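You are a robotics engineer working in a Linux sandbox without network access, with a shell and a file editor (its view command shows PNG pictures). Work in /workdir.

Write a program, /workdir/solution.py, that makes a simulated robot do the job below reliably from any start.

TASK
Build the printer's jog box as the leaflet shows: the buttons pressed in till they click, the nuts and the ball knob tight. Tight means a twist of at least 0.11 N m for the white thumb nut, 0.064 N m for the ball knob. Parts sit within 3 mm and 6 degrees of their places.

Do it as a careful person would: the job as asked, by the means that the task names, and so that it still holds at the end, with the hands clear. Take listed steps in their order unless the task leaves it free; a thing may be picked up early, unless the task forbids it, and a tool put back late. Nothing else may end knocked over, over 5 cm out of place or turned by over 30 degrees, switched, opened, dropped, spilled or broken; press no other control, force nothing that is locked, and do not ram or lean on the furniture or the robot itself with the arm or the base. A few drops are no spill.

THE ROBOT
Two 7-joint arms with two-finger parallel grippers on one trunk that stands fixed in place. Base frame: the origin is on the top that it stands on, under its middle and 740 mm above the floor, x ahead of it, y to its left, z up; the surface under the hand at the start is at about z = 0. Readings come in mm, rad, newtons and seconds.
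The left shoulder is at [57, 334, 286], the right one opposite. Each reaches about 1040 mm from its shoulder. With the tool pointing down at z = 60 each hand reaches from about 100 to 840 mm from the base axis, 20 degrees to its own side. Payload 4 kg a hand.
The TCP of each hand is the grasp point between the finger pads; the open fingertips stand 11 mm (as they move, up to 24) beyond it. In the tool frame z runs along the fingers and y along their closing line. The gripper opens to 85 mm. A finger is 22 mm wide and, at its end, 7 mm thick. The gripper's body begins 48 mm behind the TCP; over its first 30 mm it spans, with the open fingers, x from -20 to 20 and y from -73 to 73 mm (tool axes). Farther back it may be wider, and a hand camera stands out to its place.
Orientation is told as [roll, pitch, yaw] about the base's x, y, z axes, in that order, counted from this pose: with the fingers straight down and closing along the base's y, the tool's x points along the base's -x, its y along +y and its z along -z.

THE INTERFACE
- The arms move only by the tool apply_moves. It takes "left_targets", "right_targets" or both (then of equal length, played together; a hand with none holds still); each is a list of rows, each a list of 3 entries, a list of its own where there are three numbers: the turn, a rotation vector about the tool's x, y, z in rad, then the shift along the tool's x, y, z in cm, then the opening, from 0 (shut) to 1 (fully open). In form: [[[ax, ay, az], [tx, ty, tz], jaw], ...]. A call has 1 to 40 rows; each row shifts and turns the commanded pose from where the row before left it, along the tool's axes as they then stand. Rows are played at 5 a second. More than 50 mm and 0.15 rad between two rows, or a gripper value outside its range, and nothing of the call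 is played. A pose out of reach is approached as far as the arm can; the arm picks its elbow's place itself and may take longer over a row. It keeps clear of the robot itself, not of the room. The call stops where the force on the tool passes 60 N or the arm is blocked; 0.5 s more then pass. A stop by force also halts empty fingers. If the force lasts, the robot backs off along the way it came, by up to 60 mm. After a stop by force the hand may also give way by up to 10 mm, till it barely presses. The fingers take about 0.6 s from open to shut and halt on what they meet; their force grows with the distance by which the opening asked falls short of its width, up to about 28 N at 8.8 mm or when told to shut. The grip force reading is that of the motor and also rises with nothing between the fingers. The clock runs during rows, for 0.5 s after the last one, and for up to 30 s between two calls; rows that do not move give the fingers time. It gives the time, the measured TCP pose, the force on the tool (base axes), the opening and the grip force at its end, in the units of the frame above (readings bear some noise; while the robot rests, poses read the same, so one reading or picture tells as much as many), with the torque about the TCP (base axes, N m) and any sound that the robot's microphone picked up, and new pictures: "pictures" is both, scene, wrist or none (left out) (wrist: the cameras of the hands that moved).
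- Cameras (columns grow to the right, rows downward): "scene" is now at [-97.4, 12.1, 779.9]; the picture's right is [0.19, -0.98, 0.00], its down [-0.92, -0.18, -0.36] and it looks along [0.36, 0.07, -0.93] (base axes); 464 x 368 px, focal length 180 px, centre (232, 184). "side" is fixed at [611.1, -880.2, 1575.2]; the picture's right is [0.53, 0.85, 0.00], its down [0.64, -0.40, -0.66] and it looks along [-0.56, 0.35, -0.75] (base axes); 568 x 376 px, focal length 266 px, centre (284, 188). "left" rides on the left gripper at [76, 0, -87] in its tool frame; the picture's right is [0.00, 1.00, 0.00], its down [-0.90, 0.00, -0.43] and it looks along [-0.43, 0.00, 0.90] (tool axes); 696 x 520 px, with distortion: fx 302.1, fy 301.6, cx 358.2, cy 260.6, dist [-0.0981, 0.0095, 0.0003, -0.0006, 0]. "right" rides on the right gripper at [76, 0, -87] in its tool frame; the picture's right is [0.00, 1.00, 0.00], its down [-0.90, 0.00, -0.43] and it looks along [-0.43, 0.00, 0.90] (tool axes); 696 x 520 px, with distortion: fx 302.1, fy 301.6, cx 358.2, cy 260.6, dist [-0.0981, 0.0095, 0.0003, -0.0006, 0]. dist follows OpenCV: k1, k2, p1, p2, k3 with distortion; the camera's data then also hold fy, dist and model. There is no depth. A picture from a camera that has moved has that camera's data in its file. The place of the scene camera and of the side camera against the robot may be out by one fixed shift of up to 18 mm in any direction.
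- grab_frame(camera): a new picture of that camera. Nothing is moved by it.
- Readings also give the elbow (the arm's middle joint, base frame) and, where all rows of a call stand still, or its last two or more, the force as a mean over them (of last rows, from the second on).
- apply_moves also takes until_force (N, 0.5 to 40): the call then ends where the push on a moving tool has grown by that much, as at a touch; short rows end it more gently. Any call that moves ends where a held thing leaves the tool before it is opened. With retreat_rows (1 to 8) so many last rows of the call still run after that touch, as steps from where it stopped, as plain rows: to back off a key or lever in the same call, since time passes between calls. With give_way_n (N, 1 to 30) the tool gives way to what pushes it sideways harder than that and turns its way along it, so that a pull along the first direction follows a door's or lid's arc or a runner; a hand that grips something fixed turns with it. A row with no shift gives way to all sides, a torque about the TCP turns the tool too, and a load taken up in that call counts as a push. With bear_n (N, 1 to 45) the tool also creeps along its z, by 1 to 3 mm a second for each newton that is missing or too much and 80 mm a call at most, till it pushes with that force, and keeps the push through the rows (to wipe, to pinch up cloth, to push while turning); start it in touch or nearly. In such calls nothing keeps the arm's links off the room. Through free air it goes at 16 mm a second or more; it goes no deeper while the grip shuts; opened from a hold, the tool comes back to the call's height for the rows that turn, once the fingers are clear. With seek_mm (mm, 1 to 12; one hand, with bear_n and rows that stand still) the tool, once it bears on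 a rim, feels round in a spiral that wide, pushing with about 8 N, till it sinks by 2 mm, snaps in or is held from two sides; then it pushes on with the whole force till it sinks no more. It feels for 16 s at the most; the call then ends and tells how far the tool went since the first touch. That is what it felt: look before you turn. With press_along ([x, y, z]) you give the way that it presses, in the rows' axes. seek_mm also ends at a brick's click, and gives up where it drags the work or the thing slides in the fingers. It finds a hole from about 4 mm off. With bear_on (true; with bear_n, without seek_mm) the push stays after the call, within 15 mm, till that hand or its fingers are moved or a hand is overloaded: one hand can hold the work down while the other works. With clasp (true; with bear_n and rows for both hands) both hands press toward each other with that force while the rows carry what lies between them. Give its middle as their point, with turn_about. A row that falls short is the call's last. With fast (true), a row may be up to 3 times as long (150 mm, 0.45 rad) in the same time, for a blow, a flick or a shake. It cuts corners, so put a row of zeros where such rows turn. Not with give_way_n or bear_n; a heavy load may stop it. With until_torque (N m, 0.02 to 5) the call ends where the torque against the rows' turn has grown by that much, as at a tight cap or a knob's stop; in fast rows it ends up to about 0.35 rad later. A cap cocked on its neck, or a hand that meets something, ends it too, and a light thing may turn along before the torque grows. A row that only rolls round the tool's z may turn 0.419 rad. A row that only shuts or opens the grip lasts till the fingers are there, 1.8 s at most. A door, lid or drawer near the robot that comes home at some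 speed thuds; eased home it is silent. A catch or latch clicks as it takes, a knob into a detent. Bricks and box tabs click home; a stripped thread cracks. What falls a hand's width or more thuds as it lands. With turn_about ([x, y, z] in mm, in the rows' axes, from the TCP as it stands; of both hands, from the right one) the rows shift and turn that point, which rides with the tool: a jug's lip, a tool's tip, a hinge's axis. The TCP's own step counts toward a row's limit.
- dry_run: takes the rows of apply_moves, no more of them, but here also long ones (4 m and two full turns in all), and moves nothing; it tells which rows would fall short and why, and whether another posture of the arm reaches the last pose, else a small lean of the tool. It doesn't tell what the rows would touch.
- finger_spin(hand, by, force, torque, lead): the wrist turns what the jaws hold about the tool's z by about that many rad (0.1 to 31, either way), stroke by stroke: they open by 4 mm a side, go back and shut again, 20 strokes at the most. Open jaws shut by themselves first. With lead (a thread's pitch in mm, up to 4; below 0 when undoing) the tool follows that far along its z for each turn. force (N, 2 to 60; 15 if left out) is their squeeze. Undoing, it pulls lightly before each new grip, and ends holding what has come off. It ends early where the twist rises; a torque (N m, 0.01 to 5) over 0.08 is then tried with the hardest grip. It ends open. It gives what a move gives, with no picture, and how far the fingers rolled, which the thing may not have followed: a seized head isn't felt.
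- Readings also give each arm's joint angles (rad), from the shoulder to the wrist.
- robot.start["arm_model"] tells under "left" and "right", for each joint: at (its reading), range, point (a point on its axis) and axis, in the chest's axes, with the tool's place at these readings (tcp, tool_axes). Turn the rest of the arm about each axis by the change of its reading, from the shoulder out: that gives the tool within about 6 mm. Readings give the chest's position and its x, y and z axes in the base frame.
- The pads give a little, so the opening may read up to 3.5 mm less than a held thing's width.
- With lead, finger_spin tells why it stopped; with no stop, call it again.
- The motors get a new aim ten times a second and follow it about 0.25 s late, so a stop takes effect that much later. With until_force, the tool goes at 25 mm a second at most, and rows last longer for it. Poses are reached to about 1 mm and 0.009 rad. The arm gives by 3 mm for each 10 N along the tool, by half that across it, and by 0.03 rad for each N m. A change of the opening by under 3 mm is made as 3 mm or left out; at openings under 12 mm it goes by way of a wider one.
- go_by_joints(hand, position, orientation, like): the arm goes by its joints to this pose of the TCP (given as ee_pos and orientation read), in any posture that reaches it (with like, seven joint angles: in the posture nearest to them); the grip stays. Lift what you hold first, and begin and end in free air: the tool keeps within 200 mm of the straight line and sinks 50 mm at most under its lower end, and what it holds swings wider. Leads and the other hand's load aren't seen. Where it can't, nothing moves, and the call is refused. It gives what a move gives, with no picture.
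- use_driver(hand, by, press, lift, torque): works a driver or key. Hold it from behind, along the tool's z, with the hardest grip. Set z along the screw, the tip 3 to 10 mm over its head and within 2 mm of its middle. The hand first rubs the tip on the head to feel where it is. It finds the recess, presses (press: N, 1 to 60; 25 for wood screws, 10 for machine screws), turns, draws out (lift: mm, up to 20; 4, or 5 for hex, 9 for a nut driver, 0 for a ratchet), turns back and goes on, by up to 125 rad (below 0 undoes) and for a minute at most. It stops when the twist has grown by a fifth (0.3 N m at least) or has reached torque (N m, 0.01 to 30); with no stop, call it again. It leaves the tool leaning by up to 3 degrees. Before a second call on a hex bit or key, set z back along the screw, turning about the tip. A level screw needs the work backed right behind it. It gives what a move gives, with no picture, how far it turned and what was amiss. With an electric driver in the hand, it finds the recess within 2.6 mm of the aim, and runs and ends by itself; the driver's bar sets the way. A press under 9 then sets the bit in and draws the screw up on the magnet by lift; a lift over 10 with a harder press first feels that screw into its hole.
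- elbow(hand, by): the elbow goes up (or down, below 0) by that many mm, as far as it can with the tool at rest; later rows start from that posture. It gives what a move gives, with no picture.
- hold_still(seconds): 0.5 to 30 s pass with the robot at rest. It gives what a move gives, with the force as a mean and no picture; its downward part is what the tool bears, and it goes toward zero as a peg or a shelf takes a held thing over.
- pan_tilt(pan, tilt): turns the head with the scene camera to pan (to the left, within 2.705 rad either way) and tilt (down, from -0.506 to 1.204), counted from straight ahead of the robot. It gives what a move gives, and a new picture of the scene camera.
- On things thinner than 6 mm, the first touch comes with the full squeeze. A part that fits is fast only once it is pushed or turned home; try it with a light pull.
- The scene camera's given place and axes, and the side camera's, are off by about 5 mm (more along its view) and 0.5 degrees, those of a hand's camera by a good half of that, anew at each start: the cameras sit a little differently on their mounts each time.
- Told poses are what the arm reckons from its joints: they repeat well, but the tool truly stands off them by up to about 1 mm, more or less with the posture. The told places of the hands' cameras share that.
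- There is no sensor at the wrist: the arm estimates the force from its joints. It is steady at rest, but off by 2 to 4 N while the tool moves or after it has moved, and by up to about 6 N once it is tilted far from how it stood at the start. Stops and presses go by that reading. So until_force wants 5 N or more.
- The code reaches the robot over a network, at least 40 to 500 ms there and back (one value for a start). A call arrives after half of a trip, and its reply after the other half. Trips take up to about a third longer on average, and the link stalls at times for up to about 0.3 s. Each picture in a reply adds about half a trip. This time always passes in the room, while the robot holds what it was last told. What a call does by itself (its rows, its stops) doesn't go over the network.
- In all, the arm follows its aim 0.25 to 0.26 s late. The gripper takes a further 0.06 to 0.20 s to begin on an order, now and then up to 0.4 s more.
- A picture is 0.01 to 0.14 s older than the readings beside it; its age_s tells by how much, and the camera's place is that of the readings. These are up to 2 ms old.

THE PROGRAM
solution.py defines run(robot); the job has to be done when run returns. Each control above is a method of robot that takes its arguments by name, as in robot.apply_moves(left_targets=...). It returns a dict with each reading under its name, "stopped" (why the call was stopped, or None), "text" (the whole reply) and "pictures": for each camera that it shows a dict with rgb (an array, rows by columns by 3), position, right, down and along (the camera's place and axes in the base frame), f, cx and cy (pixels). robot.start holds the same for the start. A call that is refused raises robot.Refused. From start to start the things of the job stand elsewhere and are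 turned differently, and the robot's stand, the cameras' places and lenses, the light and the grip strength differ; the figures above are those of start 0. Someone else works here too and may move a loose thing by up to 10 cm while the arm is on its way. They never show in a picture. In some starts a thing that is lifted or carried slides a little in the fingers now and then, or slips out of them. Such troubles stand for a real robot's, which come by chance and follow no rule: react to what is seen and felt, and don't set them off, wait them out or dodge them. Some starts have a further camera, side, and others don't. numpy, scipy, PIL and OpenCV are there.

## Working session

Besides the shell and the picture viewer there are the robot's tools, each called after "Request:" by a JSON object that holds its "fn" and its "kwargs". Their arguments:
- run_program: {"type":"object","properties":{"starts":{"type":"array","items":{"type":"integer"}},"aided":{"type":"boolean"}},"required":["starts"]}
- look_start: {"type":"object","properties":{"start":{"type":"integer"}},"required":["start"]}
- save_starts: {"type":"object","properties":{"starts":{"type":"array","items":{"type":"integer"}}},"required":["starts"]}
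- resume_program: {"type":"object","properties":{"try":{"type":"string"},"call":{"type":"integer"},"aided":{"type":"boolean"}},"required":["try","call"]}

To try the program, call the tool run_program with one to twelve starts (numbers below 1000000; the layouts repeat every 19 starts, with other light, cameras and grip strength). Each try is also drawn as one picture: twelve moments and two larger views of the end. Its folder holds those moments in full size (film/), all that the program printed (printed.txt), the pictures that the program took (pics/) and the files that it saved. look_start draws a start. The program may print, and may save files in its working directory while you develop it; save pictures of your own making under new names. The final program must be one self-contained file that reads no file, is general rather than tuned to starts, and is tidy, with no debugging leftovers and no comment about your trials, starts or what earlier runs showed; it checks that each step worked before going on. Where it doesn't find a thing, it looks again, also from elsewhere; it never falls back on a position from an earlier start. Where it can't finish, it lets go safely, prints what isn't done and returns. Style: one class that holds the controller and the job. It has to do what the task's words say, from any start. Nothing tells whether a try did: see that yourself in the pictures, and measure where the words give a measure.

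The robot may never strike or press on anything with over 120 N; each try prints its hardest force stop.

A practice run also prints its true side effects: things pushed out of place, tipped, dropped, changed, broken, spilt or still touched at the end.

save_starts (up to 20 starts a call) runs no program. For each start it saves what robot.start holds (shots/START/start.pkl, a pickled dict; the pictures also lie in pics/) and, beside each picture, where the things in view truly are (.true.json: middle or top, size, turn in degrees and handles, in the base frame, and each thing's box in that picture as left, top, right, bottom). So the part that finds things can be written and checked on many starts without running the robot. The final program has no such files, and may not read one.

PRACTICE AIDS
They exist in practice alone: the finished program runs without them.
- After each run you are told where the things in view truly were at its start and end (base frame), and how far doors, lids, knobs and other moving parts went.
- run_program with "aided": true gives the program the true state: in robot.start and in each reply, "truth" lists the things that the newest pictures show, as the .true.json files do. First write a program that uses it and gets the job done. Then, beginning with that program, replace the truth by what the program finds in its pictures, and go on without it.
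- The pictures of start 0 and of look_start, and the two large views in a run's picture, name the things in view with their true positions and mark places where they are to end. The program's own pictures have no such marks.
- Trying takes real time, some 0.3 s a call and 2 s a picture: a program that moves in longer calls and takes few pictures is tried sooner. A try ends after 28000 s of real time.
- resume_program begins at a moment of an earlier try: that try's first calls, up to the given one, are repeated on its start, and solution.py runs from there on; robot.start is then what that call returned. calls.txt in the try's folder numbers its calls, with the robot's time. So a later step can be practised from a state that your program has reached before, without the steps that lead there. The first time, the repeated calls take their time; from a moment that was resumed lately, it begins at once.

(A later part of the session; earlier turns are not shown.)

```bash
cd /workdir; cat src/f_job.py | head -420
```

```text
# ---------------------------------------------------------------- the job

# Where the left hand looks at the table from: x, y, yaw, pitch. The right hand mirrors it.
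STATIONS = ([(440, 210, 0.5, 0), (260, 170, 1.57, -0.1), (300, 280, 3.1, -0.1), (340, 370, 4.4, -0.2)],
            [(300, 520, 4.6, 0), (450, 400, 2.0, 0), (450, 120, 1.2, 0), (330, 20, 3.1, -0.1), (200, 100, 3.3, -0.2)])
# Where a part that catches is tried next: along the pads, along the closing line, and turned.
PECKS = [(0, 0, 0), (0.7, 0, 0), (-0.7, 0, 0), (0, 0.7, 0), (0, -0.7, 0), (1.2, 0.3, 0.012), (-1.2, -0.3, -0.012),
         (0.4, -0.4, -0.02), (-0.4, 0.4, 0.02)]
SETBACKS = (RuntimeError, ValueError, IndexError)


class JogBoxBuilder:
    """Drives one arm at a time, keeps track of what stands where, and goes through the leaflet's steps.

    A thing is a record of kind, body and pose. A held part also has a grip, the tool's pose in its
    frame, and a fitted one a seat, its pose in the case's frame. Setbacks are raised as RuntimeError.
    """

    def __init__(self, robot):
        self.robot, self.readings = robot, robot.start
        self.shapes = kit_shapes()
        self.hand, self.held = 'right', None
        self.opening = dict.fromkeys(SIDES, OPEN)
        self.mounts, self.gains = dict.fromkeys(SIDES, np.zeros(6)), {}
        self.board = self.leaflet = self.case = None
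        self.loose, self.fitted, self.blanks, self.mishaps = [], [], [], []

    # ------------------------------------------------------------ readings and plain moves

    def tool(self):
        axes = Rotation.from_euler('xyz', self.readings[self.hand + '_orientation']).as_matrix()
        return frame(self.readings[self.hand + '_ee_pos'], axes @ DOWN)

    def width(self):
        return self.readings[self.hand + '_grip_width']

    def call(self, control, **arguments):
        try:
            return getattr(self.robot, control)(**arguments)
        except self.robot.Refused as refusal:
            raise RuntimeError(f'{control} was refused: {refusal}') from refusal

    def targets(self, poses):
        steps = invert(np.array([self.tool()] + poses[:-1])) @ poses
        return [[turn_between(frame(), step).tolist(), (step[:3, 3] / 10).tolist(), self.opening[self.hand] / OPEN]
                for step in steps]

    def play(self, poses, **options):
        """Plays a row for each pose. Only a call with options is meant to be stopped; any other then backs out."""
        start, rows = self.tool(), self.targets(poses)
        for first in range(0, len(rows), 40):
            self.readings = self.call('apply_moves', **{self.hand + '_targets': rows[first:first + 40]}, **options)
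            if self.held and (self.width() < KINDS[self.held.kind].width - 6 or 'left the tool' in self.readings['text']):
                self.held.pose = self.held_pose()
                self.held = None
                raise RuntimeError('the part slipped out of the fingers')
            if self.readings['stopped']:
                break
        reason = self.readings['stopped']
        if not options and (reason or norm((self.tool() - poses[-1])[:3, 3]) > 12):
            self.mishaps.append(self.tool())
            if reason:
                way = [start] + poses[:resemblance(np.array(poses), self.tool()).argmax()]
                self.play(paced([self.tool()] + way[:-8:-1], 20), until_force=30)
            raise RuntimeError(reason or 'the arm fell short')

    def move(self, goal, stride=20, **options):
        self.play(paced([self.tool(), goal], stride, eased=not options), **options)

    def back_off(self, distance):
        self.move(self.tool() @ frame(-distance * Z))

    def settle(self, goal, points=np.zeros((1, 3))):
        """Corrects the tool till these points of its frame stand where the goal has them."""
        self.move(goal)
        for _ in range(4):
            tool = self.tool()
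            miss = carry(goal, points) - carry(tool, points)
            if norm(miss * [1, 1, 0.4]).max() < 0.35:
                break
            spin = turn_between(tool, goal) * (len(points) > 1)
            self.play([nudge(tool, 0.7 * miss.mean(0), 0.7 * spin, points.mean(0))])

    def lower(self, depth, force=6, stride=1.2):
        """Goes straight down till it meets something; gives how far it got."""
        start = self.tool()
        self.move(nudge(start, -depth * Z), stride, until_force=force)
        return (start - self.tool())[2, 3]

    def set_opening(self, opening):
        self.opening[self.hand] = min(opening, OPEN)
        self.play([self.tool()])

    # ------------------------------------------------------------ getting about

    def things(self, but=None):
        clutter = self.board and self.thing('clutter', frame(self.board.pose[:3, 3]))
        everything = [self.board, self.leaflet, self.case, clutter] + self.loose + self.fitted
        return [thing for thing in everything if thing and thing is not but and thing is not self.held]

    def held_pose(self):
        return self.tool() @ invert(self.held.grip)

    def strain(self, hand, tools):
        """Cost of each of these poses for an arm; its wrist must stay off the wall behind the leaflet."""
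        limit = self.leaflet.pose[0, 3] + 140 if self.leaflet else np.inf
        return np.where(tools[:, 0, 3] - (WRIST + 50) * tools[:, 0, 2] < limit, posture(hand, tools)[1], np.inf)

    def effort(self, hand, tools):
        """Cost of taking a hand to each of these poses; it is higher near where something went wrong."""
        rolled = abs(posture(hand, tools)[0] - self.readings[hand + '_joint angles'][6])
        distance = norm(tools[:, :3, 3] - self.readings[hand + '_ee_pos'])
        shunned = sum(4 * resemblance(tools, mishap) for mishap in self.mishaps)
        return self.strain(hand, tools) + shunned + 0.35 * rolled + distance / 400 + lean(tools) ** 2 + (hand != self.hand)

    def use(self, hand):
        if hand != self.hand:
            self.park()
            self.hand = hand

    def park(self):
        self.opening[self.hand] = OPEN
        self.travel_to_best(frame((330, 560 * SIDES[self.hand], 260), downward(YAWS)))

    def travel(self, goal, beyond=()):
        """Goes to a pose over all that is in the way; tells whether the arm can, and can go on beyond it."""
        start = self.tool()
        probes = hand_probes(self.width(), max(self.opening[self.hand], self.width()))
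        if self.held:
            probes = np.r_[probes, carry(invert(self.held.grip), self.held.body.skin.spots)]
        heights = widened(np.maximum(relief(self.things()), 45), 20, columns=())
        for stops in ([start, goal], [start, drawn_out(start), drawn_out(goal), goal]):
            across = sweep(self.hand, stops, self.readings[self.hand + '_joint angles'][6])
            lift = 15 - gaps(across, probes, heights)[0]
            level = (across[:, 2, 3] + lift)[lift > 0].max(initial=0)
            across[:, 2, 3] = np.maximum(across[:, 2, 3], level)
            legs = [([start, across[0]], 20), (across, 30 if self.held else 42), ([across[-1], goal], 20)]
            poses = sum((paced(path, stride) for path, stride in legs), [])
            if level < 400 and self.reaches(poses[::-(len(poses) // 36 + 1)][::-1] + list(beyond)):
                self.play(poses)
                return True
        return False

    def reaches(self, poses):
        return 'short' not in self.call('dry_run', **{self.hand + '_targets': self.targets(poses)})['text']

    def travel_to_best(self, goals, costs=0, beyond=None):
        """Goes to the cheapest of these poses that the arm can reach, if need be by way of free air; gives its index."""
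        costs = costs + self.effort(self.hand, goals)
        for _ in range(2):
            for index in candidates(goals, costs, 10):
                if self.travel(goals[index], [] if beyond is None else [beyond[index]]):
                    return index
            self.travel(frame((380, 250 * SIDES[self.hand], 260), downward(np.pi)))
        raise RuntimeError('there is no way for the arm')

    # ------------------------------------------------------------ looking

    def look(self):
        view = make_view(self.call('grab_frame', camera=self.hand)['pictures'][self.hand], self.hand, self.tool(), self.width())
        if self.hand in self.gains:
            adjust(view, self.mounts[self.hand], self.gains[self.hand])
        return view

    def unblocked(self, views, but=None):
        """The views with the other known things as blockers, and without the leaflet's drawings."""
        blockers = [(thing.body, thing.pose) for thing in self.things(but) if thing is not self.board]
        views = [changed(view, blockers=blockers, clear=view.clear.copy()) for view in views]
        for view in views:
            hide(view, self.leaflet.body.solids, self.leaflet.pose, 0)
            if self.board and not any(part.kind == 'panel' for part in self.loose):
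                hide(view, self.board.body.solids[1:], self.board.pose, 1)
            if self.held:
                hide(view, self.held.body.solids, view.tool @ invert(self.held.grip), 4)
        return views

    def look_round(self, thing, count=2):
        """Close views of a thing from different sides."""
        place = carry(thing.pose, thing.body.middle)
        tools = sightings(place, 160 + thing.body.radius)
        eyes = carry(tools, [EYE])[:, 0]
        rays = place + np.linspace(0.2, 1, 20)[:, None] * (eyes - place)[:, None]
        hidden = (rays[..., 2] < widened(relief(self.things(but=thing)), 14)[cells(rays)]).any(1)
        tight = gaps(tools, hand_probes(OPEN), widened(relief(self.things()), 20))[0] < 15
        costs = np.where(tight, np.inf, norm(eyes - place) / 30 + 8 * hidden)
        if not self.held:
            self.use(min(SIDES, key=lambda hand: (costs + self.effort(hand, tools)).min() + norm(place - shoulder(hand)) / 150))
            self.opening[self.hand] = OPEN
        views = []
        for _ in range(count):
            index = self.travel_to_best(tools, costs)
            views.append(self.look())
            costs = costs + 8 * np.maximum(1 - norm(unit(eyes - place) - unit(eyes[index] - place)), 0)
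        return views

    def survey(self, stations):
        """Views of the whole table, from both hands."""
        views = []
        for hand in sorted(SIDES, key=lambda hand: hand != self.hand):
            self.use(hand)
            side, self.opening[hand] = SIDES[hand], OPEN
            for x, y, yaw, pitch in stations:
                if self.travel(frame((x, side * y, 250), downward(side * yaw, pitch))):
                    views.append(self.look())
        return views

    def thing(self, kind, pose):
        return Record(kind=kind, body=self.shapes[kind], pose=pose)

    def take_stock(self):
        """Finds everything, and the true mounts of the cameras."""
        self.use('left')
        views = self.survey(STATIONS[0])
        for hand in SIDES:
            self.gains[hand] = white_balance([view for view in views if view.hand == hand])
        for view in views:
            adjust(view, self.mounts[view.hand], self.gains[view.hand])
        self.leaflet = self.thing('leaflet', find_flat(self.shapes['leaflet'], views, 0, range(420, 620, 40), range(-300, 350, 50)))
        self.find_case(views)
        panel = self.find_panel(views)
        for hand in ('right', 'left'):
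            self.calibrate(hand)
        for view in views:
            view.pose = view.told @ offset(self.mounts[view.hand])
        bare = self.unblocked(views)
        for view, thing in itertools.product(bare, (self.case, panel)):
            hide(view, thing.body.solids, thing.pose, 2)
        x, y, _ = self.case.pose[:3, 3]
        self.board = self.thing('board', find_flat(self.shapes['board'], bare, 0, x + np.arange(-80, 81, 40), y + np.arange(-80, 81, 40)))
        self.list_parts(views)

    def landmark(self):
        """The body that shows where the case stands, and its pose in the case's frame."""
        return next(((part.body, part.seat) for part in self.fitted if part.kind == 'panel'), (self.shapes['case'], frame()))

    def find_case(self, views=None):
        """Searches the table for the case, in these views or in new ones."""
        body, seat = self.landmark()
        views = self.unblocked(views or self.look_round(self.case, 3), but=self.case)
        for view in views:
            view.blockers = [blocker for blocker in view.blockers if blocker[0] is self.leaflet.body]
        pose = find_flat(body, views, BOARD_TOP + seat[2, 3], range(180, 500, 40), range(-300, 320, 40))
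        self.case = self.thing('case', pose)
        self.set_case(pose)

    def set_case(self, pose):
        self.case.pose = frame((*pose[:2, 3], BOARD_TOP), turn(heading(pose[:3, 0]) * Z))
        for part in self.fitted:
            part.pose = self.case.pose @ part.seat

    def find_panel(self, views):
        body = self.shapes['panel']
        heights = (REST_TOP, 5, BOARD_TOP + CASE_RIM) if any(part.kind == 'panel' for part in self.loose) else (REST_TOP,)
        poses = [find_flat(body, views, height, range(120, 600, 40), range(-400, 560, 40)) for height in heights]
        panel = self.thing('panel', max(poses, key=lambda pose: likeness(body, pose, views)))
        self.loose = [part for part in self.loose if part.kind != 'panel'] + [panel]
        return panel

    def calibrate(self, hand):
        """Turns the camera round over the case, and finds the mount for which all those views agree."""
        self.use(hand)
        place, views = self.case.pose[:3, 3], []
        rolls = np.array([-2.1, -0.7, 0.7, 2.1]) * (-1 if self.readings[hand + '_joint angles'][6] > 0 else 1)
        for roll, height in zip(rolls, (170, 120, 120, 170)):
            yaw = np.pi + heading(place - shoulder(hand)) - SIDES[hand] * roll
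            if self.travel(frame(place + height * Z, downward(yaw))):
                views.append(self.look())

        def scene(numbers):
            pose = nudge(self.case.pose, numbers[6:9] * [1, 1, 0], numbers[8] * Z)
            return [(self.case.body, pose, changed(view, pose=view.told @ offset(numbers))) for view in views]

        numbers = fit(scene, [3, 3, 3, 0.005, 0.005, 0.005, 4, 4, 0.03], (14, 10, 7, 5, 3, 2, 2), most=600)
        items = scene(numbers)
        if len(views) < 3 or edge_support(self.case.body, items[0][1], [view for _, _, view in items]) < 0.25:
            raise RuntimeError('the case was not made out')
        self.mounts[hand] = numbers[:6]
        self.set_case(items[0][1])

    def ground(self):
        """Map of the surfaces that a small part can rest on."""
        large = [thing for thing in self.things() if thing.kind in ('board', 'case', 'panel')]
        return cv2.morphologyEx(relief(large), cv2.MORPH_OPEN, np.ones((9, 9), np.uint8))

    def list_parts(self, views):
        """Makes the list of small parts that are still to be fitted anew from these views."""
        wanted = [kind for kind, _, _ in STEPS[len(self.fitted):] if kind != 'panel']
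        self.loose = [part for part in self.loose if part.kind == 'panel']
        ground, views, found = self.ground(), self.unblocked(views), []
        for kind in sorted(set(wanted)):
            how, body = KINDS[kind], self.shapes[kind]
            places, strengths = blobs(views, how.paint, how.radius, ground + min(body.middle[2] + 3, 25))
            for place, strength in zip(places[:10], strengths):
                showing = views_of(place, views)
                if showing:
                    pose = recognise(body, place, tipped([0, 0.3, np.pi / 2]), showing, ground, 0.15)
                    doubts = sum(norm((blank - place)[:2]) < 25 for blank in self.blanks)
                    score = likeness(body, pose, showing) * min(strength / 0.25, 1) / 2 ** doubts
                    found.append((score * (3 if kind == 'joystick' and score > 0.15 else 1), kind, pose))
        for score, kind, pose in sorted(found, key=lambda entry: -entry[0]):
            if score > 0.04 and kind in wanted and not self.taken(carry(pose, self.shapes[kind].middle)):
                wanted.remove(kind)
                self.loose.append(self.thing(kind, pose))

    def taken(self, place, but=None):
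        """Whether a known part stands at a place."""
        covered = any(part.kind == 'panel' for part in self.fitted)
        return any(norm((carry(part.pose, part.body.middle) - place) * [1, 1, 0.5]) < KINDS[part.kind].radius + 6
                   for part in self.loose + self.fitted
                   if part is not but and part.kind != 'panel' and not (covered and part.kind in ('radio', 'battery')))

    def examine(self, part):
        """Looks at a loose part closely and puts its kind and pose right; tells whether it is there."""
        if part.kind == 'panel':
            part.views = self.unblocked(self.look_round(part), but=part)
            part.pose = refine(part.body, part.pose, part.views, [4, 4, 2, 0.02, 0.02, 0.03], (10, 6, 4, 3, 2))
            return likeness(part.body, part.pose, part.views) > 0.25
        for count in (2, 3):
            views = self.unblocked(self.look_round(part, count), but=part)
            how, ground, expected = KINDS[part.kind], self.ground(), carry(part.pose, part.body.middle)
            places, strengths = blobs(views, how.paint, how.radius, ground + min(part.body.middle[2] + 3, 25))
            places = [expected] + [place for place in places[strengths > 0.12] if 15 < norm((place - expected)[:2]) < 140]
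            rivals = {kind for kind, _, _ in STEPS[len(self.fitted):] if KINDS[kind].paint == how.paint} | {part.kind}
            best = 0.17, None, None
            for place in [place for place in places if not self.taken(place, but=part)][:4]:
                for kind in sorted(rivals):
                    pose, score = study(self.shapes[kind], KINDS[kind], place, ground, views)
                    score *= 1 if place is expected else 0.85
                    if score > best[0] and not self.taken(carry(pose, self.shapes[kind].middle), but=part):
                        best = score, kind, pose
                if best[0] > 0.3:
                    break
            if best[1]:
                vars(part).update(vars(self.thing(*best[1:])), views=views)
                if best[0] > 0.23 and norm(carry(part.pose, part.body.middle) - expected) < 20:
                    return True
        return bool(best[1])

    def locate(self, kind):
        """A loose part of this kind, freshly looked at."""
        for search in range(4):
            alike = [part for part in self.loose if KINDS[part.kind].paint == KINDS[kind].paint]
            for part in sorted(alike, key=lambda part: (part.kind != kind, norm((part.pose - self.tool())[:3, 3]))):
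                if not self.examine(part):
                    self.loose = [other for other in self.loose if other is not part]
                    self.blanks.append(part.pose[:3, 3])
                elif part.kind == kind:
                    return part
            if search < 3:
                self.search(kind, search)
        raise RuntimeError('the part is nowhere to be seen')

    def search(self, kind, number):
        """Looks over the whole table again, from other places each time."""
        (self.find_panel if kind == 'panel' else self.list_parts)(self.survey(STATIONS[number % 2]))

    # ------------------------------------------------------------ picking up and putting down

    def pick(self, part, grips, costs, rests):
        """Takes a part by the cheapest grip with which it can be set down in one of the rests; tells if there is one."""
        how, heights, tools = KINDS[part.kind], relief(self.things(but=part)), part.pose @ grips
        ways = list(itertools.product(SIDES, (14, 7)))
        room = {spare: crowding(tools, hand_probes(how.width, how.width + spare), heights) + 14 / spare for _, spare in ways}
        costs = np.concatenate([costs + room[spare] + self.effort(hand, tools) for hand, spare in ways])
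        probes, refusals = hand_probes(how.width + 7), 0
        for choice in candidates(np.tile(tools, (4, 1, 1)), costs, 150, np.repeat([0, 1], 2 * len(tools))):
            (hand, spare), index = ways[choice // len(tools)], choice % len(tools)
            ends = rests @ squared(how, grips[index])
            ends = ends[self.strain(hand, ends) < 3]
            if refusals == 10 or not len(ends) or np.isinf(crowding(ends, probes, heights)).all():
                continue
            self.use(hand)
            if self.opening[hand] != how.width + spare:
                self.set_opening(how.width + spare)
            rise = (carry(invert(grips[index]), part.body.corners) @ -Z).max() + fingertip(how.width)
            if self.travel(tools[index] @ frame(-min(rise + 10, 50) * Z), beyond=[tools[index]]):
                self.grasp(part, grips[index])
                return True
            refusals += 1
        return False

    def grasp(self, part, grip):
        """From just over a part: makes sure that it is still there, goes down and closes on it."""
        how, views = KINDS[part.kind], self.unblocked([self.look()], but=part)
        spread = [2, 2, 0, 0, 0, 0.05] if tilt(part.pose) < 1e-3 else [2, 2, 2, 0.05, 0.05, 0.05]
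        poses = [refine(part.body, part.pose, part.views + 2 * views, spread)]
        poses.append(refine(part.body, poses[0], views, [3, 3, 0, 0, 0, 0.03], (7, 5, 3, 2, 2)))
        supports = np.array([edge_support(part.body, pose, views) for pose in poses]) * [1, 0.75]
        part.pose = poses[supports.argmax()]
        if supports.max() < 0.28:
            raise RuntimeError('the part is no longer there')
        goal = part.pose @ grip
        self.settle(goal @ frame(-8 * Z), np.array([fingertip(how.width) * Z]))
        self.move(goal, 3, until_force=8)
        arrived = norm((self.tool() - goal)[:3, 3]) < 3
        if arrived:
            self.set_opening(0)
        if not -4.5 < self.width() - how.width < 2.5:
            self.mishaps.append(goal)
            raise RuntimeError('the fingers did not close on the part' if arrived else 'the fingers met something on the way')
        slip = (invert(goal) @ self.tool())[:3, 3] * [1, 0, 1]
        self.held, part.grip = part, squared(how, grip) @ frame(slip)
        self.move(nudge(self.tool(), 15 * Z), 8)

    def rests(self, part, axes=np.eye(3)):
        """Poses in which a part can be set down on the board, within easy reach, and a cost for each."""
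        if part.kind == 'panel':
            return self.board.pose[None] @ frame((67, 250, REST_TOP)), np.zeros(1)
        spots = carry(self.board.pose, list(itertools.product(range(-110, 111, 22), range(-330, 331, 22), [BOARD_TOP])))
        free = (widened(relief(self.things(but=part)), 0) < BOARD_TOP + 1).astype(np.uint8)
        room = CELL * cv2.distanceTransform(free, cv2.DIST_L2, 3)[cells(spots)]
        handy = np.all([norm((spots - shoulder(hand))[:, :2]) > 270 for hand in SIDES], 0) & (spots[:, 0] > 240)
        costs = np.where(handy & (room > 38), np.maximum(65 - room, 0) / 10 + norm(spots - part.pose[:3, 3]) / 200, np.inf)
        best = np.argsort(costs)[:min(40, np.isfinite(costs).sum())]
        poses = centred(part.body, turn(np.outer(YAWS, Z)) @ axes, spots[best, None]).reshape(-1, 4, 4)
        return dropped(part.body, poses, self.ground()), np.repeat(costs[best], len(YAWS))

    def stand_up(self, part):
```

```bash
cd /workdir; sed -n 420,700p src/f_job.py
```

```text
    def stand_up(self, part):
        """Sets a part that leans, lies or is hard to reach upright on the board, or at least nearer to that.

        An upturned part is laid on its side. One that cannot be turned where it lies is taken to where it can.
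        """
        how = KINDS[part.kind]
        if not how.length:
            part.pose = frame(part.pose[:3, 3], turn(heading(part.pose[:3, 2]) * Z) @ turn(tilt(part.pose) * Y))
        lying = [turn(how.lying * way) for way in (Y, -Y, X, -X)[:2 + 2 * bool(how.length)]] if tilt(part.pose) > 0.7 else []
        for axes in [np.eye(3)] + lying:
            grips, costs = turning_grips(how, part.pose, axes)
            if len(grips) and self.pick(part, grips, costs, self.rests(part, axes)[0]):
                return self.put_down(axes)
        raise RuntimeError('there is no way to take hold of the part')

    def put_down(self, axes=np.eye(3)):
        """Sets the held part down on the board with these axes; if that is not upright, where it can be turned so."""
        part, heights = self.held, relief(self.things())
        poses, costs = self.rests(part, axes)
        tools, probes = poses @ part.grip, hand_probes(self.width() + 7)
        costs = costs + crowding(nudge(tools, 2 * Z), probes, heights)
        if axes[2, 2] < 0.9:
            onward = [poses @ frame(part.body.middle, downward(spin) @ turn(pitch * Y)) @ frame(-18 * Z)
                      for spin, pitch in ((0, 0.75 * np.sign(axes[2, 0])), (np.pi, -0.75 * np.sign(axes[2, 0])))]
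            costs = costs + np.min([crowding(nudge(tools, 8 * Z), probes, heights) + self.strain(hand, tools)
                                    for tools in onward for hand in SIDES] + [np.full(len(poses), 20)], 0)
        index = self.travel_to_best(nudge(tools, 14 * Z), costs, beyond=tools)
        self.lower(self.tool()[2, 3] - tools[index, 2, 3] + 4, stride=2)
        self.release()
        self.back_off(45)

    def release(self):
        part, part.pose, self.held = self.held, self.held_pose(), None
        self.set_opening(self.width() + 8)

    def let_go(self):
        """After a setback: sets down what the hand holds, on the board or else right there, and draws the hand back."""
        with contextlib.suppress(*SETBACKS):
            if self.held:
                return self.put_down()
        with contextlib.suppress(*SETBACKS):
            if self.held:
                self.lower(self.tool()[2, 3], stride=4)
                self.release()
        with contextlib.suppress(*SETBACKS):
            if not self.held and not self.opening[self.hand]:
                self.set_opening(self.width() + 10)
            self.back_off(np.clip(130 - self.tool()[2, 3], 5, 40))

    # ------------------------------------------------------------ fitting

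    def seats(self, kind, x, y):
        """The poses in the case's frame in which a part is home, and the lowest to which the fingers can bring it."""
        how = KINDS[kind]
        spins = how.spins if kind != 'panel' else np.zeros(1)
        ledge = how.entry if how.entry in (RIB_TOP, PANEL_TOP) else 0
        return frame((x, y, how.home), turn(np.outer(spins, Z))), max(how.home, ledge - how.tips)

    def fetch(self, kind, x, y):
        """Gets a part of this kind into a hand, upright and held from above."""
        how, (seats, lowest) = KINDS[kind], self.seats(kind, x, y)
        for _ in range(4):
            part = self.locate(kind)
            grips, rests = plain_grips(how), nudge(self.case.pose @ seats, (lowest + 2 - how.home) * Z)
            if (kind == 'panel' or tilt(part.pose) < 1e-3) and self.pick(part, grips, 0, rests):
                return part
            self.stand_up(part)
        raise RuntimeError('the part does not stay upright')

    def sight_part(self, view, reaches=(7, 5, 3, 2, 2)):
        """Finds how the held part sits in the fingers, in which it may have slid down."""
        part, how, level = self.held, KINDS[self.held.kind], view.tool @ frame(axes=DOWN)
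        views, start = [changed(view, pose=invert(level) @ view.pose, blockers=[])], invert(level) @ self.held_pose()
        spread = [1.5, 0.5, 0.15, 0.004, 0.015, 0.025 * bool(how.length)]
        if part.kind == 'panel':
            spread = [1.5, 1.5, 2, 0.02, 0.02, 0.02]
        pose = refine(part.body, start, views, spread, reaches)
        best, spread[2] = 1.2 * edge_support(part.body, pose, views), 1.5
        for slide in np.arange(5, min(how.band[1] - how.tips - 2, 14), 4):
            slid = refine(part.body, nudge(start, -slide * Z), views, spread, (7, 5, 3, 2, 2))
            support = edge_support(part.body, slid, views)
            if support > best and (start - slid)[2, 3] > 3:
                best, pose = support, slid
        if tilt(pose) < 0.04 and part.kind != 'panel':
            pose = nudge(pose, spin=swing(pose[:3, 2], Z))
        part.grip = invert(level @ pose) @ view.tool
        if tilt(pose) > 0.2:
            raise RuntimeError('the part has turned in the fingers')

    def sight_case(self, view, slack):
        """Finds the case, by its panel once that is on; gives its pose as this arm has it, or None if it has been moved."""
        view.blockers = [(other.body, self.held_pose() if other is self.held else other.pose) for other in self.fitted + self.loose]
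        body, seat = self.landmark()
        guesses = [self.case.pose @ seat]
        if slack > 2:
            guesses.append(climb(body, guesses * 6, self.unblocked([view]), [slack, slack, 0, 0, 0, slack / 100], rounds=7, batch=96))
        poses = [refine(body, guess, [view], [slack, slack, 1, 0.003, 0.003, slack / 150], (10, 7, 5, 3, 2, 2), 400) for guess in guesses]
        supports = [edge_support(body, pose, [view]) for pose in poses]
        if max(supports) < 0.25:
            return None
        case = poses[np.argmax(supports)] @ invert(seat)
        self.set_case(case)
        return nudge(self.case.pose, (case - self.case.pose)[2, 3] * Z)

    def sight_shaft(self, view, case):
        """Where the joystick's shaft stands in the case's frame; it has some play in its bay."""
        joystick = next(part for part in self.fitted if part.kind == 'joystick')
        return (invert(case) @ refine(joystick.body, case @ joystick.seat, [view], [0.7, 0.7, 0, 0, 0, 0]))[:2, 3]

    def approach(self, part, x, y):
        """Takes the held part high over its seat, looking at both on the way; gives the seat and the case's pose."""
        how = KINDS[part.kind]
        for _ in range(3):
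            seats, lowest = self.seats(part.kind, x, y)
            tools = nudge(self.case.pose @ seats, (lowest + 2 - how.home) * Z) @ part.grip
            costs = crowding(tools, hand_probes(how.width + 8), relief(self.things()))
            aside = 90 * self.case.pose[:3, 0] if part.kind == 'panel' else 35 * tools[:, :3, 0]
            seat = seats[self.travel_to_best(nudge(tools, (SHAFT_TOP + 12 - lowest) * Z - aside), costs, beyond=tools)]
            view = self.look()
            self.sight_part(view)
            case = self.sight_case(view, 5)
            if case is not None:
                if part.kind in ('collar', 'ball'):
                    seat[:2, 3] = self.sight_shaft(view, case)
                self.move(nudge(case @ seat, (SHAFT_TOP + 12 - how.home) * Z) @ part.grip)
                return seat, case
            self.find_case()
        raise RuntimeError('the case was not made out')

    def enter(self, part, seat, case):
        """Lowers the held part into its seat as far as the fingers can; where it catches, tries a little aside."""
        how, lowest = KINDS[part.kind], self.seats(part.kind, 0, 0)[1]
        feet = [(*stud, 0) for stud in STUDS] if part.kind == 'panel' else [(0, 0, 0)]

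        def over(height, miss=np.zeros(6)):
            return nudge(case @ seat, self.tool()[:3, :3] @ miss[:3] + (height - how.home) * Z, miss[3:]) @ part.grip

        def height():
            return (invert(case) @ self.held_pose())[2, 3]

        self.move(over(how.entry + 14), 10, until_force=10)
        for x, y, spin in PECKS:
            self.move(over(how.entry + 5), 4)
            view = self.look()
            self.sight_part(view, (7, 5, 3, 2, 2) if how.length else (3, 2, 2))
            case = case if part.kind == 'panel' else self.sight_case(view, 1)
            if case is None:
                return False
            goal = over(how.entry + 3, np.array([x, y, 0, 0, 0, spin * (part.kind in BAYS)]) * (not how.torque))
            self.settle(goal, carry(invert(part.grip), feet))
            self.lower(height() + 3 - (how.entry - 2 if how.torque else lowest), stride=max(1.2, (how.entry - lowest) / 8))
            if how.torque and norm((self.held_pose() - case @ seat)[:2, 3]) < 0.7 and abs(height() - how.entry + 1) < 2.5:
                return True
            if not how.torque and (x, y, spin) == PECKS[-1] and height() > how.entry - 2:
                self.play([self.tool()] * 2, bear_n=10, seek_mm=3)
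            if not how.torque and height() < (how.entry + lowest) / 2:
                return True
            if part.kind != 'panel':
                part.grip = frame((height() - np.clip(height(), how.entry - 2, how.entry + 0.5)) * Z) @ part.grip
        self.move(nudge(self.tool(), 10 * Z))
        return False

    def insert(self, part, x, y):
        """Brings the held part into its seat, and lets go unless it is to be screwed."""
        for _ in range(2):
            seat, case = self.approach(part, x, y)
            if self.enter(part, seat, case):
                self.loose, part.seat = [other for other in self.loose if other is not part], seat
                self.fitted.append(part)
                if not KINDS[part.kind].torque:
                    self.release()
                self.held = None
                return self.set_case(self.case.pose)
        raise RuntimeError('the part does not go in')

    def screw(self, part):
        """With the fingers round a nut or the ball: turns it till it is tight."""
        how, turned = KINDS[part.kind], 0.0
        for _ in range(7):
            self.readings = self.call('finger_spin', hand=self.hand, by=31, force=15, torque=how.torque, lead=1)
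            self.opening[self.hand] = self.width()
            turned += abs(self.readings['fingers rolled'])
            case = self.sight_case(self.look(), 3)
            if 'torque asked for' in self.readings['text']:
                return
            if case is not None:
                height = max(how.entry - 1 - turned / (2 * np.pi), how.home) + how.tips + fingertip(how.width)
                axes = downward(heading(-self.tool()[:3, 0]))
                self.settle(frame(carry(case, (*part.seat[:2, 3], height)), axes), np.array([20 * Z]))
        raise RuntimeError('it does not get tight')

    def press(self, part):
        """Presses on a fitted part with the fingertips; gives how far it stands proud of its seat, and whether it clicked."""
        how = KINDS[part.kind]
        opening = 15 if part.kind == 'collar' else 0
        spot = carry(part.pose, (0, 0, how.top + fingertip(opening)))
        self.move(nudge(self.tool(), max(spot[2] + 14 - self.tool()[2, 3], 0) * Z))
        self.set_opening(opening)
        self.move(frame(spot + 14 * Z, downward(heading(-self.tool()[:3, 0]))))
        self.lower(self.tool()[2, 3] - spot[2] + 3 + 0.4 * how.force, how.force, stride=2)
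        proud, clicked = self.tool()[2, 3] - spot[2], 'heard' in self.readings['text']
        self.move(nudge(self.tool(), 25 * Z))
        return proud, clicked

    def fasten(self, part):
        """Screws or presses a part home, and checks by touch that it is."""
        how = KINDS[part.kind]
        if part.kind == 'panel':
            return self.back_off(35)
        if how.torque:
            self.screw(part)
        for _ in range(2):
            proud, clicked = self.press(part)
            if abs(proud) < 2 and (clicked or how.force < 20):
                return
        if not -2 < proud < 0.8:
            raise RuntimeError(f'it stands {proud:.1f} mm off its seat')

    def do_step(self, kind, x, y):
        done, self.mishaps = len(self.fitted), []
        for attempt in range(7):
            try:
                if attempt in (3, 5):
                    self.search(kind, attempt // 2)
                part = self.fetch(kind, x, y)
                self.insert(part, x, y)
                return self.fasten(part)
            except SETBACKS as setback:
                print(f'{kind}: {setback}')
                self.loose, self.fitted = self.loose + self.fitted[done:], self.fitted[:done]
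                self.let_go()
        raise RuntimeError(f'the {kind} could not be fitted')

    def put_back(self, home):
        """Screwing makes the box wander: slides it back by the panel's tab."""
        how, seat = KINDS['panel'], self.landmark()[1]
        ends = [(0, 100, 0), (0, -100, 0)]
        if not 1.5 < norm(carry(self.case.pose, ends) - carry(home, ends)).max() < 40:
            return
        grips = seat @ plain_grips(how)
        self.opening[self.hand] = how.width + 10
        costs = crowding(self.case.pose @ grips, hand_probes(how.width + 10), relief(self.things()))
        grip = grips[self.travel_to_best(nudge(self.case.pose @ grips, 45 * Z), costs)]
        case = self.sight_case(self.look(), 3)
        if case is not None:
            self.settle(nudge(case @ grip, 22 * Z))
            if self.lower(22, stride=3) > 19:
                self.set_opening(0)
                goal = nudge(home, (case - home)[2, 3] * Z) @ invert(case) @ self.tool()
                self.move(goal, 2, until_force=20)
                self.set_opening(how.width + 10)
                self.set_case(home)
            self.back_off(45)

    def attempt(self, action, tries):
        for left in reversed(range(tries)):
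            try:
                return action()
            except SETBACKS as setback:
                print(setback)
                if not left:
                    raise

    def build(self):
        try:
            self.attempt(self.take_stock, 3)
            home = self.case.pose
            for step in STEPS:
                self.do_step(*step)
            self.put_back(home)
        except SETBACKS as setback:
            print(f'Stopped, as {setback}. Not fitted:', ', '.join(kind for kind, _, _ in STEPS[len(self.fitted):]) or 'nothing')
        try:
            self.park()
        except SETBACKS as setback:
            print(f'The hand is not parked: {setback}')


def run(robot):
    JogBoxBuilder(robot).build()
```

```bash
cd /workdir; cat src/e_planning.py; cat src/d_finding.py
```

```text
# ---------------------------------------------------------------- reach and room

SIDES = {'left': 1, 'right': -1}
DOWN = np.diag([-1.0, 1.0, -1.0])
UPPER_ARM, FOREARM, WRIST = 421.0, 314.0, 310.0
CELL, MAP_CORNER, MAP_SIZE = 2.0, np.array([-300, -900]), np.array([650, 900])
COLUMNS = [(60, 330, 50), (60, -330, 50), (0, 0, 42), (-50, 0, 30)]


def shoulder(hand):
    return np.array([60.0, 330 * SIDES[hand], 286])


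def downward(yaw, pitch=0.0):
    """Tool axes with the fingers down; a positive pitch raises the camera."""
    return turn(np.multiply.outer(yaw, Z)) @ turn(np.multiply.outer(pitch, Y)) @ DOWN


def lean(tools):
    return np.pi - tilt(tools)


def posture(hand, tools):
    """With the elbow up and a little out: the angle of the last joint, and a cost that soars near the arm's limits."""
    x, y, z = np.moveaxis(tools[..., :3, :3], -1, 0)
    span = tools[..., :3, 3] - WRIST * z - shoulder(hand)
    length, way = norm(span)[..., None], unit(span)
    along = np.minimum((length ** 2 + UPPER_ARM ** 2 - FOREARM ** 2) / (2 * length), UPPER_ARM)
    forearm = unit(span - way * along - unit(Z - way * way[..., 2:]) * np.sqrt(UPPER_ARM ** 2 - along ** 2))
    hinge, level = np.cross(forearm, z), unit(np.cross(Z, way))
    hinge = hinge * np.sign((hinge * level).sum(-1, keepdims=True)) + 0.3 * level
    roll = wrap(SIDES[hand] * np.arctan2(-(hinge * x).sum(-1), -(hinge * y).sum(-1)) - 0.4)
    bend = np.arccos(np.clip((forearm * z).sum(-1), -1, 1))
    excess = np.array([(285 - length[..., 0]) / 15, (length[..., 0] - 650) / 25, (230 - norm(span[..., :2])) / 20,
                       -span[..., 0] / 40, (bend - 1.7) / 0.12, (abs(roll) - 2.2) / 0.35])
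    strain = (np.maximum(excess, 0) ** 2).sum(0)
    return roll, np.where(strain < 6, strain, np.inf)


def cells(points):
    index = np.clip(np.round((points[..., :2] - MAP_CORNER) / CELL).astype(int), 0, MAP_SIZE - 1)
    return index[..., 0], index[..., 1]


def relief(things):
    """Map of the greatest height of the things at each place."""
    heights = np.zeros(MAP_SIZE, np.float32)
    for thing in things:
        rows, columns = (np.arange(index.min(), index.max() + 1)
                         for index in cells(carry(thing.pose, thing.body.corners)))
        grid = np.stack(np.meshgrid(rows, columns, [0], indexing='ij'), -1).reshape(-1, 3)
        starts = carry(invert(thing.pose), grid * CELL + [*MAP_CORNER, 0])
        enter, leave = ray_depths(thing.body.solids, starts, thing.pose[2:3, :3])
        np.maximum.at(heights, (grid[:, 0], grid[:, 1]), np.where(enter < leave, leave, 0).max(0))
    return heights


def widened(heights, margin, columns=COLUMNS):
    """The map with everything grown sideways, and with the robot's own columns in it."""
    size = 2 * int(margin / CELL) + 1
    heights = cv2.dilate(heights, np.ones((size, size), np.uint8))
    for x, y, radius in columns:
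        row, column = cells(np.array([x, y]))
        cv2.circle(heights, (int(column), int(row)), int((radius + margin) / CELL), 800, -1)
    return heights


def gaps(tools, probes, *maps):
    """For each map and tool pose, how high the lowest probe stands over it."""
    found = []
    for first in range(0, len(tools), 200):
        points = carry(tools[first:first + 200], probes)
        index = cells(points)
        found.append([(points[..., 2] - heights[index]).min(1) for heights in maps])
    return np.concatenate(found, axis=1)


def crowding(tools, probes, heights):
    """A cost that grows as the hand comes near things."""
    short = gaps(tools, probes, *(widened(heights, margin) for margin in (2, 6, 14))) < 0.5
    return np.where(short[0], np.inf, 2.0 * short[1] + 0.5 * short[2])


def drawn_out(pose):
    """The pose moved from beside the arms' feet toward the open middle of the table."""
    way = ([380, 0, 0] - pose[:3, 3]) * [1, 1, 0]
    return nudge(pose, unit(way) * np.clip(300 - pose[0, 3], 0, norm(way)))


def sweep(hand, stops, roll):
    """Poses by way of these stops that keep the wrist off the shoulder and the last joint in range."""
    start, goal = stops[:2]
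    share = np.linspace(0, 1, 60)[:, None]
    leans = [swing(-Z, pose[:3, 2]) for pose in (start, goal)]
    yaws = [heading(turn(-leaning) @ -pose[:3, 0]) for leaning, pose in zip(leans, (start, goal))]
    leanings = turn(leans[0] + share * (leans[1] - leans[0]))
    places = start[:3, 3] + share * (goal - start)[:3, 3]
    out = (places + WRIST * leanings[..., 2] - shoulder(hand)) * [1, 1, 0]
    least = np.linspace(*np.minimum(norm(out[[0, -1]]), 300), len(share))
    places += unit(out) * np.maximum(least - norm(out), 0)[:, None]

    def path(laps):
        spins = yaws[0] + share[:, 0] * (wrap(yaws[1] - yaws[0]) + 2 * np.pi * laps)
        return frame(places, leanings @ downward(spins))

    def last_roll(tools):
        return np.unwrap(np.r_[roll, posture(hand, tools)[0]])[-1]

    best = min(map(path, (0, -1, 1)), key=lambda tools: abs(last_roll(tools)))
    return np.r_[best, sweep(hand, stops[1:], last_roll(best))] if len(stops) > 2 else best


def resemblance(tools, other):
    """For each tool pose: 1 where it is the other one, falling to 0 at some distance."""
    return np.maximum(1 - norm((tools - other) * [1, 1, 1, 1 / 300]).max(1) / 0.5, 0)


def candidates(tools, costs, most, groups=0):
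    """Indices of tool poses, cheapest first; those of a group that are much like an earlier one are put off."""
    groups = np.broadcast_to(groups, len(tools))
    for _ in range(most):
        if not np.isfinite(costs).any():
            return
        index = costs.argmin()
        yield index
        costs = costs + 3 * resemblance(tools, tools[index]) * (groups == groups[index])
        costs[index] = np.inf


def paced(path, stride, eased=True):
    """A pose for each row along a path, with a gentle start and end."""
    path = np.asarray(path)
    axes = Rotation.from_matrix(path[:, :3, :3])
    effort = np.maximum(norm(np.diff(path[:, :3, 3], axis=0)) / stride, (axes[1:] * axes[:-1].inv()).magnitude() / 0.14)
    clock = np.r_[0, np.cumsum(effort + 1e-6)]
    beats = np.ones(int(np.ceil(clock[-1])))
    if eased and clock[-1] > 0.3:
        beats = np.r_[0.4, beats[1:], 0.45, 0.15]
    times = np.minimum(np.cumsum(beats) / beats.sum(), 1) * clock[-1]
    places = np.stack([np.interp(times, clock, column) for column in path[:, :3, 3].T], -1)
    return list(frame(places, Slerp(clock, axes)(times).as_matrix()))


# ---------------------------------------------------------------- holding and fitting the parts

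def handling(paint, radius, width, tips, band, entry, home, top, length=0, spins=24, at=(0, 0), force=8, torque=None,
             lying=np.pi / 2):
    """How a kind of part is found, held and fitted.

    It shows as a patch of this paint and radius. The pads meet it, width apart, over this band of
    height and this length to either side, the fingertips standing tips over its underside. In the
    case's frame it can catch at the height entry and ends at the height home; top is its own height
    where it is pressed.
    """
    return Record(**{**locals(), 'spins': np.arange(spins) * 2 * np.pi / spins + (np.pi / 2 if at[0] else 0)})


KINDS = {
    'joystick': handling('black', 24, 42, 17, (0, 28), RIB_TOP, CASE_FLOOR, 78, length=15, spins=4),
    'radio': handling('red', 16, 26, 4.5, (0, 9), RIB_TOP, CASE_FLOOR, 13, length=16, spins=2),
    'battery': handling('teal', 20, 34, 5.5, (5, 12), RIB_TOP, CASE_FLOOR, 17, length=14, spins=2),
    'panel': handling('blue', 80, 14.6, 8, (5, 25), STUD_TOP, CASE_RIM, 5, length=20, spins=2, at=(55.6, 0)),
    'nut': handling('white', 12, 23.4, 3, (3, 13.6), STUD_TOP, PANEL_TOP, 14, torque=0.155),
    'stop button': handling('red', 15, 30.8, 16, (29, 37.5), PANEL_TOP, 32.7, 40.5, force=30, lying=1.45),
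    'collar': handling('black', 14, 32, 2, (0, 8), 76, PANEL_TOP, 12),
    'ball': handling('orange', 16, 33.6, 6, (12, 17), SHAFT_TOP, 76, 31.2, torque=0.09, lying=None),
    **{paint + ' button': handling(paint, 14, 28, 11.5, (18.5, 23.3), PANEL_TOP, 32.7, 28.6, force=30, lying=1.46)
       for paint in ('white', 'green', 'yellow', 'black')}}
STEPS = ([(kind, 0, y) for kind, (y, _, _) in BAYS.items()] + [('panel', 0, 0)] + [('nut', x, y) for x, y in STUDS]
         + HOLES + [(kind, 0, BAYS['joystick'][0]) for kind in ('collar', 'ball')])


def plain_grips(how):
    """Tool poses in a part's own frame, straight from above."""
    return frame((*how.at, how.tips + fingertip(how.width)), downward(how.spins))


def skewed(how, grips, spins):
    """Grips turned about the middle of the band that the pads meet."""
    middle = np.mean(how.band) * Z
    return frame(middle, turn(spins)) @ frame(-middle) @ grips


def squared(how, grip):
    """The grip once the part has turned to lie flat on the pads."""
    return skewed(how, grip, swing(grip[:3, 1], grip[:3, 1] * [1, 1, 0]))


def leaning_grips(how):
    """Tool poses in a part's own frame, from all sides, and a cost for each.

    It is least where the pads meet the part squarely and well inside their rim.
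    """
    spin, pitch, skew, aside, depth = np.array(list(itertools.product(
        how.spins, np.radians(np.arange(-150, 151, 10)), (0, -0.25, 0.25) if how.length else (0,),
        (-6, 0, 6), np.arange(-4, 15, 2)))).T
    tip, middle = fingertip(how.width), np.mean(how.band)
    grips = frame((0, 0, middle), downward(spin, pitch)) @ frame(np.c_[aside, 0 * aside, depth - tip])
    along, up = (values.ravel() for values in np.meshgrid(np.linspace(-1, 1, 7) * how.length, np.linspace(*how.band, 5)))
    met = frame(axes=turn(np.outer(spin, Z)))
    x, _, z = np.moveaxis(carry(invert(grips) @ met, np.c_[along, 0 * along, up]), -1, 0)
    hold = np.minimum(11 - abs(x), tip - z).max(1)
    grips = skewed(how, grips, met[:, :3, 0] * skew[:, None])
    return grips[hold > 3], (0.5 * np.maximum(8 - hold, 0) + 24 * abs(skew))[hold > 3]


def turning_grips(how, pose, axes):
    """Grips by which a part can be taken as it lies and set down with these axes, and a cost for each."""
    grips, costs = leaning_grips(how)
    starts, ends = pose @ grips, frame(axes=axes) @ grips
    usable = np.all([lean(tools) < np.where(tools[:, 2, 0] > 0, 1.1, 0.8) for tools in (starts, ends)], 0)
    costs = costs + 2 * lean(ends) ** 2 + 6 * abs(starts[:, 2, 1])
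    usable &= abs(starts[:, 2, 1]) < 0.5
    return grips[usable], costs[usable]


def sightings(place, distance):
    """Tool poses whose camera has a place in the part of its picture that the fingers leave free."""
    yaw, pitch, ray, scale = np.array(list(itertools.product(
        np.arange(16) * np.pi / 8, (0, -0.4, 0.4), range(5), (1, 1.35)))).T
    rays = unit(np.array([[-0.2, 0.62, 1], [-0.2, -0.62, 1], [-0.5, 0, 1], [0.1, 0.3, 1], [0.1, -0.3, 1]]))
    offsets = EYE + rays[ray.astype(int)] * (distance * scale)[:, None]
    return frame(place, downward(yaw, pitch)) @ frame(-offsets)


# ---------------------------------------------------------------- finding shapes by their paints

def evidence(body, view):
    """For each paint of a body, how far each pixel speaks for it (1) or against it (-1)."""
    paints, index = np.unique(body.skin.paints, return_inverse=True)
    layers = []
    for paint in paints:
        worth = {name: -0.15 for name in view.shares}
        worth.update({name: 0.3 for name in paints if name in worth})
        worth.update({name: -0.3 if paint == 'metal' else -1 for name in GROUNDS})
        worth.update({name: 1 for name in LOOKS_LIKE.get(paint, [paint])})
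        layers.append(sum(view.shares[name] * np.float32(value / 255) for name, value in worth.items()))
    glint = view.shares['white'] * np.float32(('white' not in paints) / 255)
    return Record(view=view, layers=np.array(layers + [glint]) * view.clear, index=index)


def overlap(body, poses, proof):
    """For each pose: the area in pixels on which the picture agrees with the body, and the area in view."""
    skin, view = body.skin, proof.view
    axes, origins = poses[:, :3, :3], poses[:, :3, 3]
    sight = view.pose[:3, 3] - origins - axes @ body.middle
    eyes = unit(np.einsum('hji,hj->hi', axes, sight))
    area = np.maximum(eyes @ skin.normals.T, 0) * skin.shown[(eyes @ SIGHTS.T).argmax(1)]
    area *= (view.focal[0] / norm(sight))[:, None] ** 2
    pixels = project(view, skin.spots @ axes.transpose(0, 2, 1) + origins[:, None])
    columns, rows = np.moveaxis(np.clip(pixels + 0.5, 0, np.array(view.clear.shape[::-1]) - 1).astype(int), -1, 0)
    mirrors = unit(unit(sight) + Z)
    shiny = np.einsum('hji,hj->hi', axes, mirrors) @ skin.normals.T > 0.9
    agreement = proof.layers[proof.index, rows, columns] + 0.8 * shiny * proof.layers[-1, rows, columns]
    return (area * agreement).sum(1), (area * view.clear[rows, columns]).sum(1)


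def climb(body, poses, views, spread, rounds, batch, ground=None):
    """Moves poses at random, and on the ground if there is one, toward a better overlap; gives the best."""
    proofs, chance = [evidence(body, view) for view in views], np.random.default_rng(0)
    scales = [norm(view.pose[:3, 3] - carry(poses[0], body.middle)) / view.focal[0] for view in views]

    def merit(trials):
        return sum(overlap(body, trials, proof)[0] * scale for proof, scale in zip(proofs, scales))

    poses = np.array(poses)
    merits = merit(poses)
    for number in range(rounds):
        best = np.argsort(-merits)[:max(6, batch >> (number + 1))]
        poses, merits, tries = poses[best], merits[best], batch // len(best)
        steps = chance.normal(size=(len(best) * tries, 6)) * spread * 0.72 ** number
        steps *= chance.random(steps.shape) < 0.7
        trials = nudge(np.repeat(poses, tries, axis=0), steps[:, :3], steps[:, 3:], body.middle)
        if ground is not None:
            trials = dropped(body, trials, ground)
        found = merit(trials).reshape(len(best), tries)
        better = found.max(1) > merits
        poses[better] = trials.reshape(len(best), tries, 4, 4)[np.arange(len(best)), found.argmax(1)][better]
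        merits = np.maximum(merits, found.max(1))
    return poses[merits.argmax()]


def likeness(body, pose, views):
    """How well both the paints and the edges in the views bear a pose out, from 0 to 1."""
    agreed, shown = sum(np.concatenate(overlap(body, pose[None], evidence(body, view))) for view in views)
    return max(agreed, 0) / (shown + 100) * edge_support(body, pose, views)


def blobs(views, paint, radius, heights):
    """Places on a map of heights where the views show a patch of a paint with about this radius, best first."""
    step = 3.0
    grid = np.stack(np.meshgrid(np.arange(15, 720, step), np.arange(-660, 660, step), [0], indexing='ij'), -1)[:, :, 0]
    grid[..., 2] = heights[cells(grid)]
    total, count = 0, 0.3
    for view in views:
        pixels = project(view, grid)
        seen = sample(view.clear, pixels)
        share = sample(view.shares[paint], pixels) * seen / 255
        inner, outer, inner_seen, outer_seen = (cv2.GaussianBlur(image, (0, 0), size * radius / step)
                                                for image in (share, seen) for size in (0.55, 1.7))
        weight = np.maximum(2 * inner_seen - 1, 0) * unit(view.pose[:3, 3] - grid)[..., 2] ** 2
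        total = total + weight * (inner / (inner_seen + 1e-3) - 1.5 * outer / (outer_seen + 1e-3))
        count = count + weight
    response = (total / count).astype(np.float32)
    peaks = (response >= cv2.dilate(response, np.ones((9, 9)))) & (response > 0.04)
    return grid[peaks][np.argsort(-response[peaks])], -np.sort(-response[peaks])


def views_of(place, views, most=4):
    """The nearest views that show a place and what is round it."""
    ring = place + 15 * np.array([X, Y, -X, -Y])
    showing = [view for view in views if sample(view.clear, project(view, ring)).min() > 0.5]
    return sorted(showing, key=lambda view: norm(view.pose[:3, 3] - place))[:most]


def centred(body, axes, places):
    """Poses of a body, turned so, with its middle at these places."""
    return frame(places - axes @ body.middle, axes)


def hover(body, poses, ground):
    """How far a body in these poses is clear of the ground."""
    spots = carry(poses, body.skin.spots)
    return (spots[..., 2] - ground[cells(spots)]).min(-1)


def dropped(body, poses, ground):
    return nudge(poses, -hover(body, poses, ground)[..., None] * Z)


def find_flat(body, views, height, xs, ys, yaws=(0,)):
    """Pose of a large thing that stands level at a known height."""
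    guesses = [frame((x, y, height), turn(yaw * Z)) for x in xs for y in ys for yaw in yaws]
    pose = climb(body, guesses, views, [15, 15, 0, 0, 0, 0.1], rounds=8, batch=96)
    return refine(body, pose, views, [8, 8, 0, 0, 0, 0.04], (10, 6, 4, 3))


def recognise(body, place, axes, views, ground, give):
    """Pose of a small part that rests near a place with about one of these sets of axes; its tilt may give so much."""
    guesses = dropped(body, centred(body, axes, place), ground)
    pose = climb(body, guesses, views, [5, 5, 0, give, give, 0.2], rounds=7, batch=48, ground=ground)
    return refine(body, pose, views, [2, 2, 1, give, give, 0.15])


def tipped(angles, yaws=YAWS, spins=(0,)):
    """Axes that are turned about their own z, then tipped toward each yaw."""
    return Rotation.from_euler('ZYZ', list(itertools.product(yaws, angles, spins))).as_matrix()


def study(body, how, place, ground, views):
    """Pose and likeness of a small part in close views; it is taken for upright unless they speak against it."""
    low, high = (change(ground, np.ones((3, 3), np.uint8)) for change in (cv2.erode, cv2.dilate))
    upright = recognise(body, place, tipped([0]), views, low, 0)
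    trials = [(upright, 1.15)]
    if how.lying:
        spins = YAWS[:6] if how.length else (0,)
        for yaws in YAWS.reshape(6, 2):
            trials.append((recognise(body, place, tipped([0.2, 0.45, 0.75], yaws, spins), views, low, 0.12), 1))
            trials.append((recognise(body, place, tipped([how.lying], yaws, how.spins[:2]), views, low, 0.01), 1))
        trials.append((recognise(body, place, tipped([np.pi]), views, low, 0), 0.8))
        trials.append((recognise(body, place, tipped([1.2, 1.6, 2]), views, low, 0.15), 0.9))
    scores = [likeness(body, pose, views) * trust * (hover(body, pose, low) > -3.5) * (hover(body, pose, high) < 3.5)
              for pose, trust in trials]
    pose = trials[np.argmax(scores)][0]
    if 0 < tilt(pose) < 0.09 and how.lying:
        pose = refine(body, nudge(pose, spin=swing(pose[:3, 2], Z), pivot=body.middle), views, [2, 2, 1, 0, 0, 0.1])
    return pose, max(scores)
```

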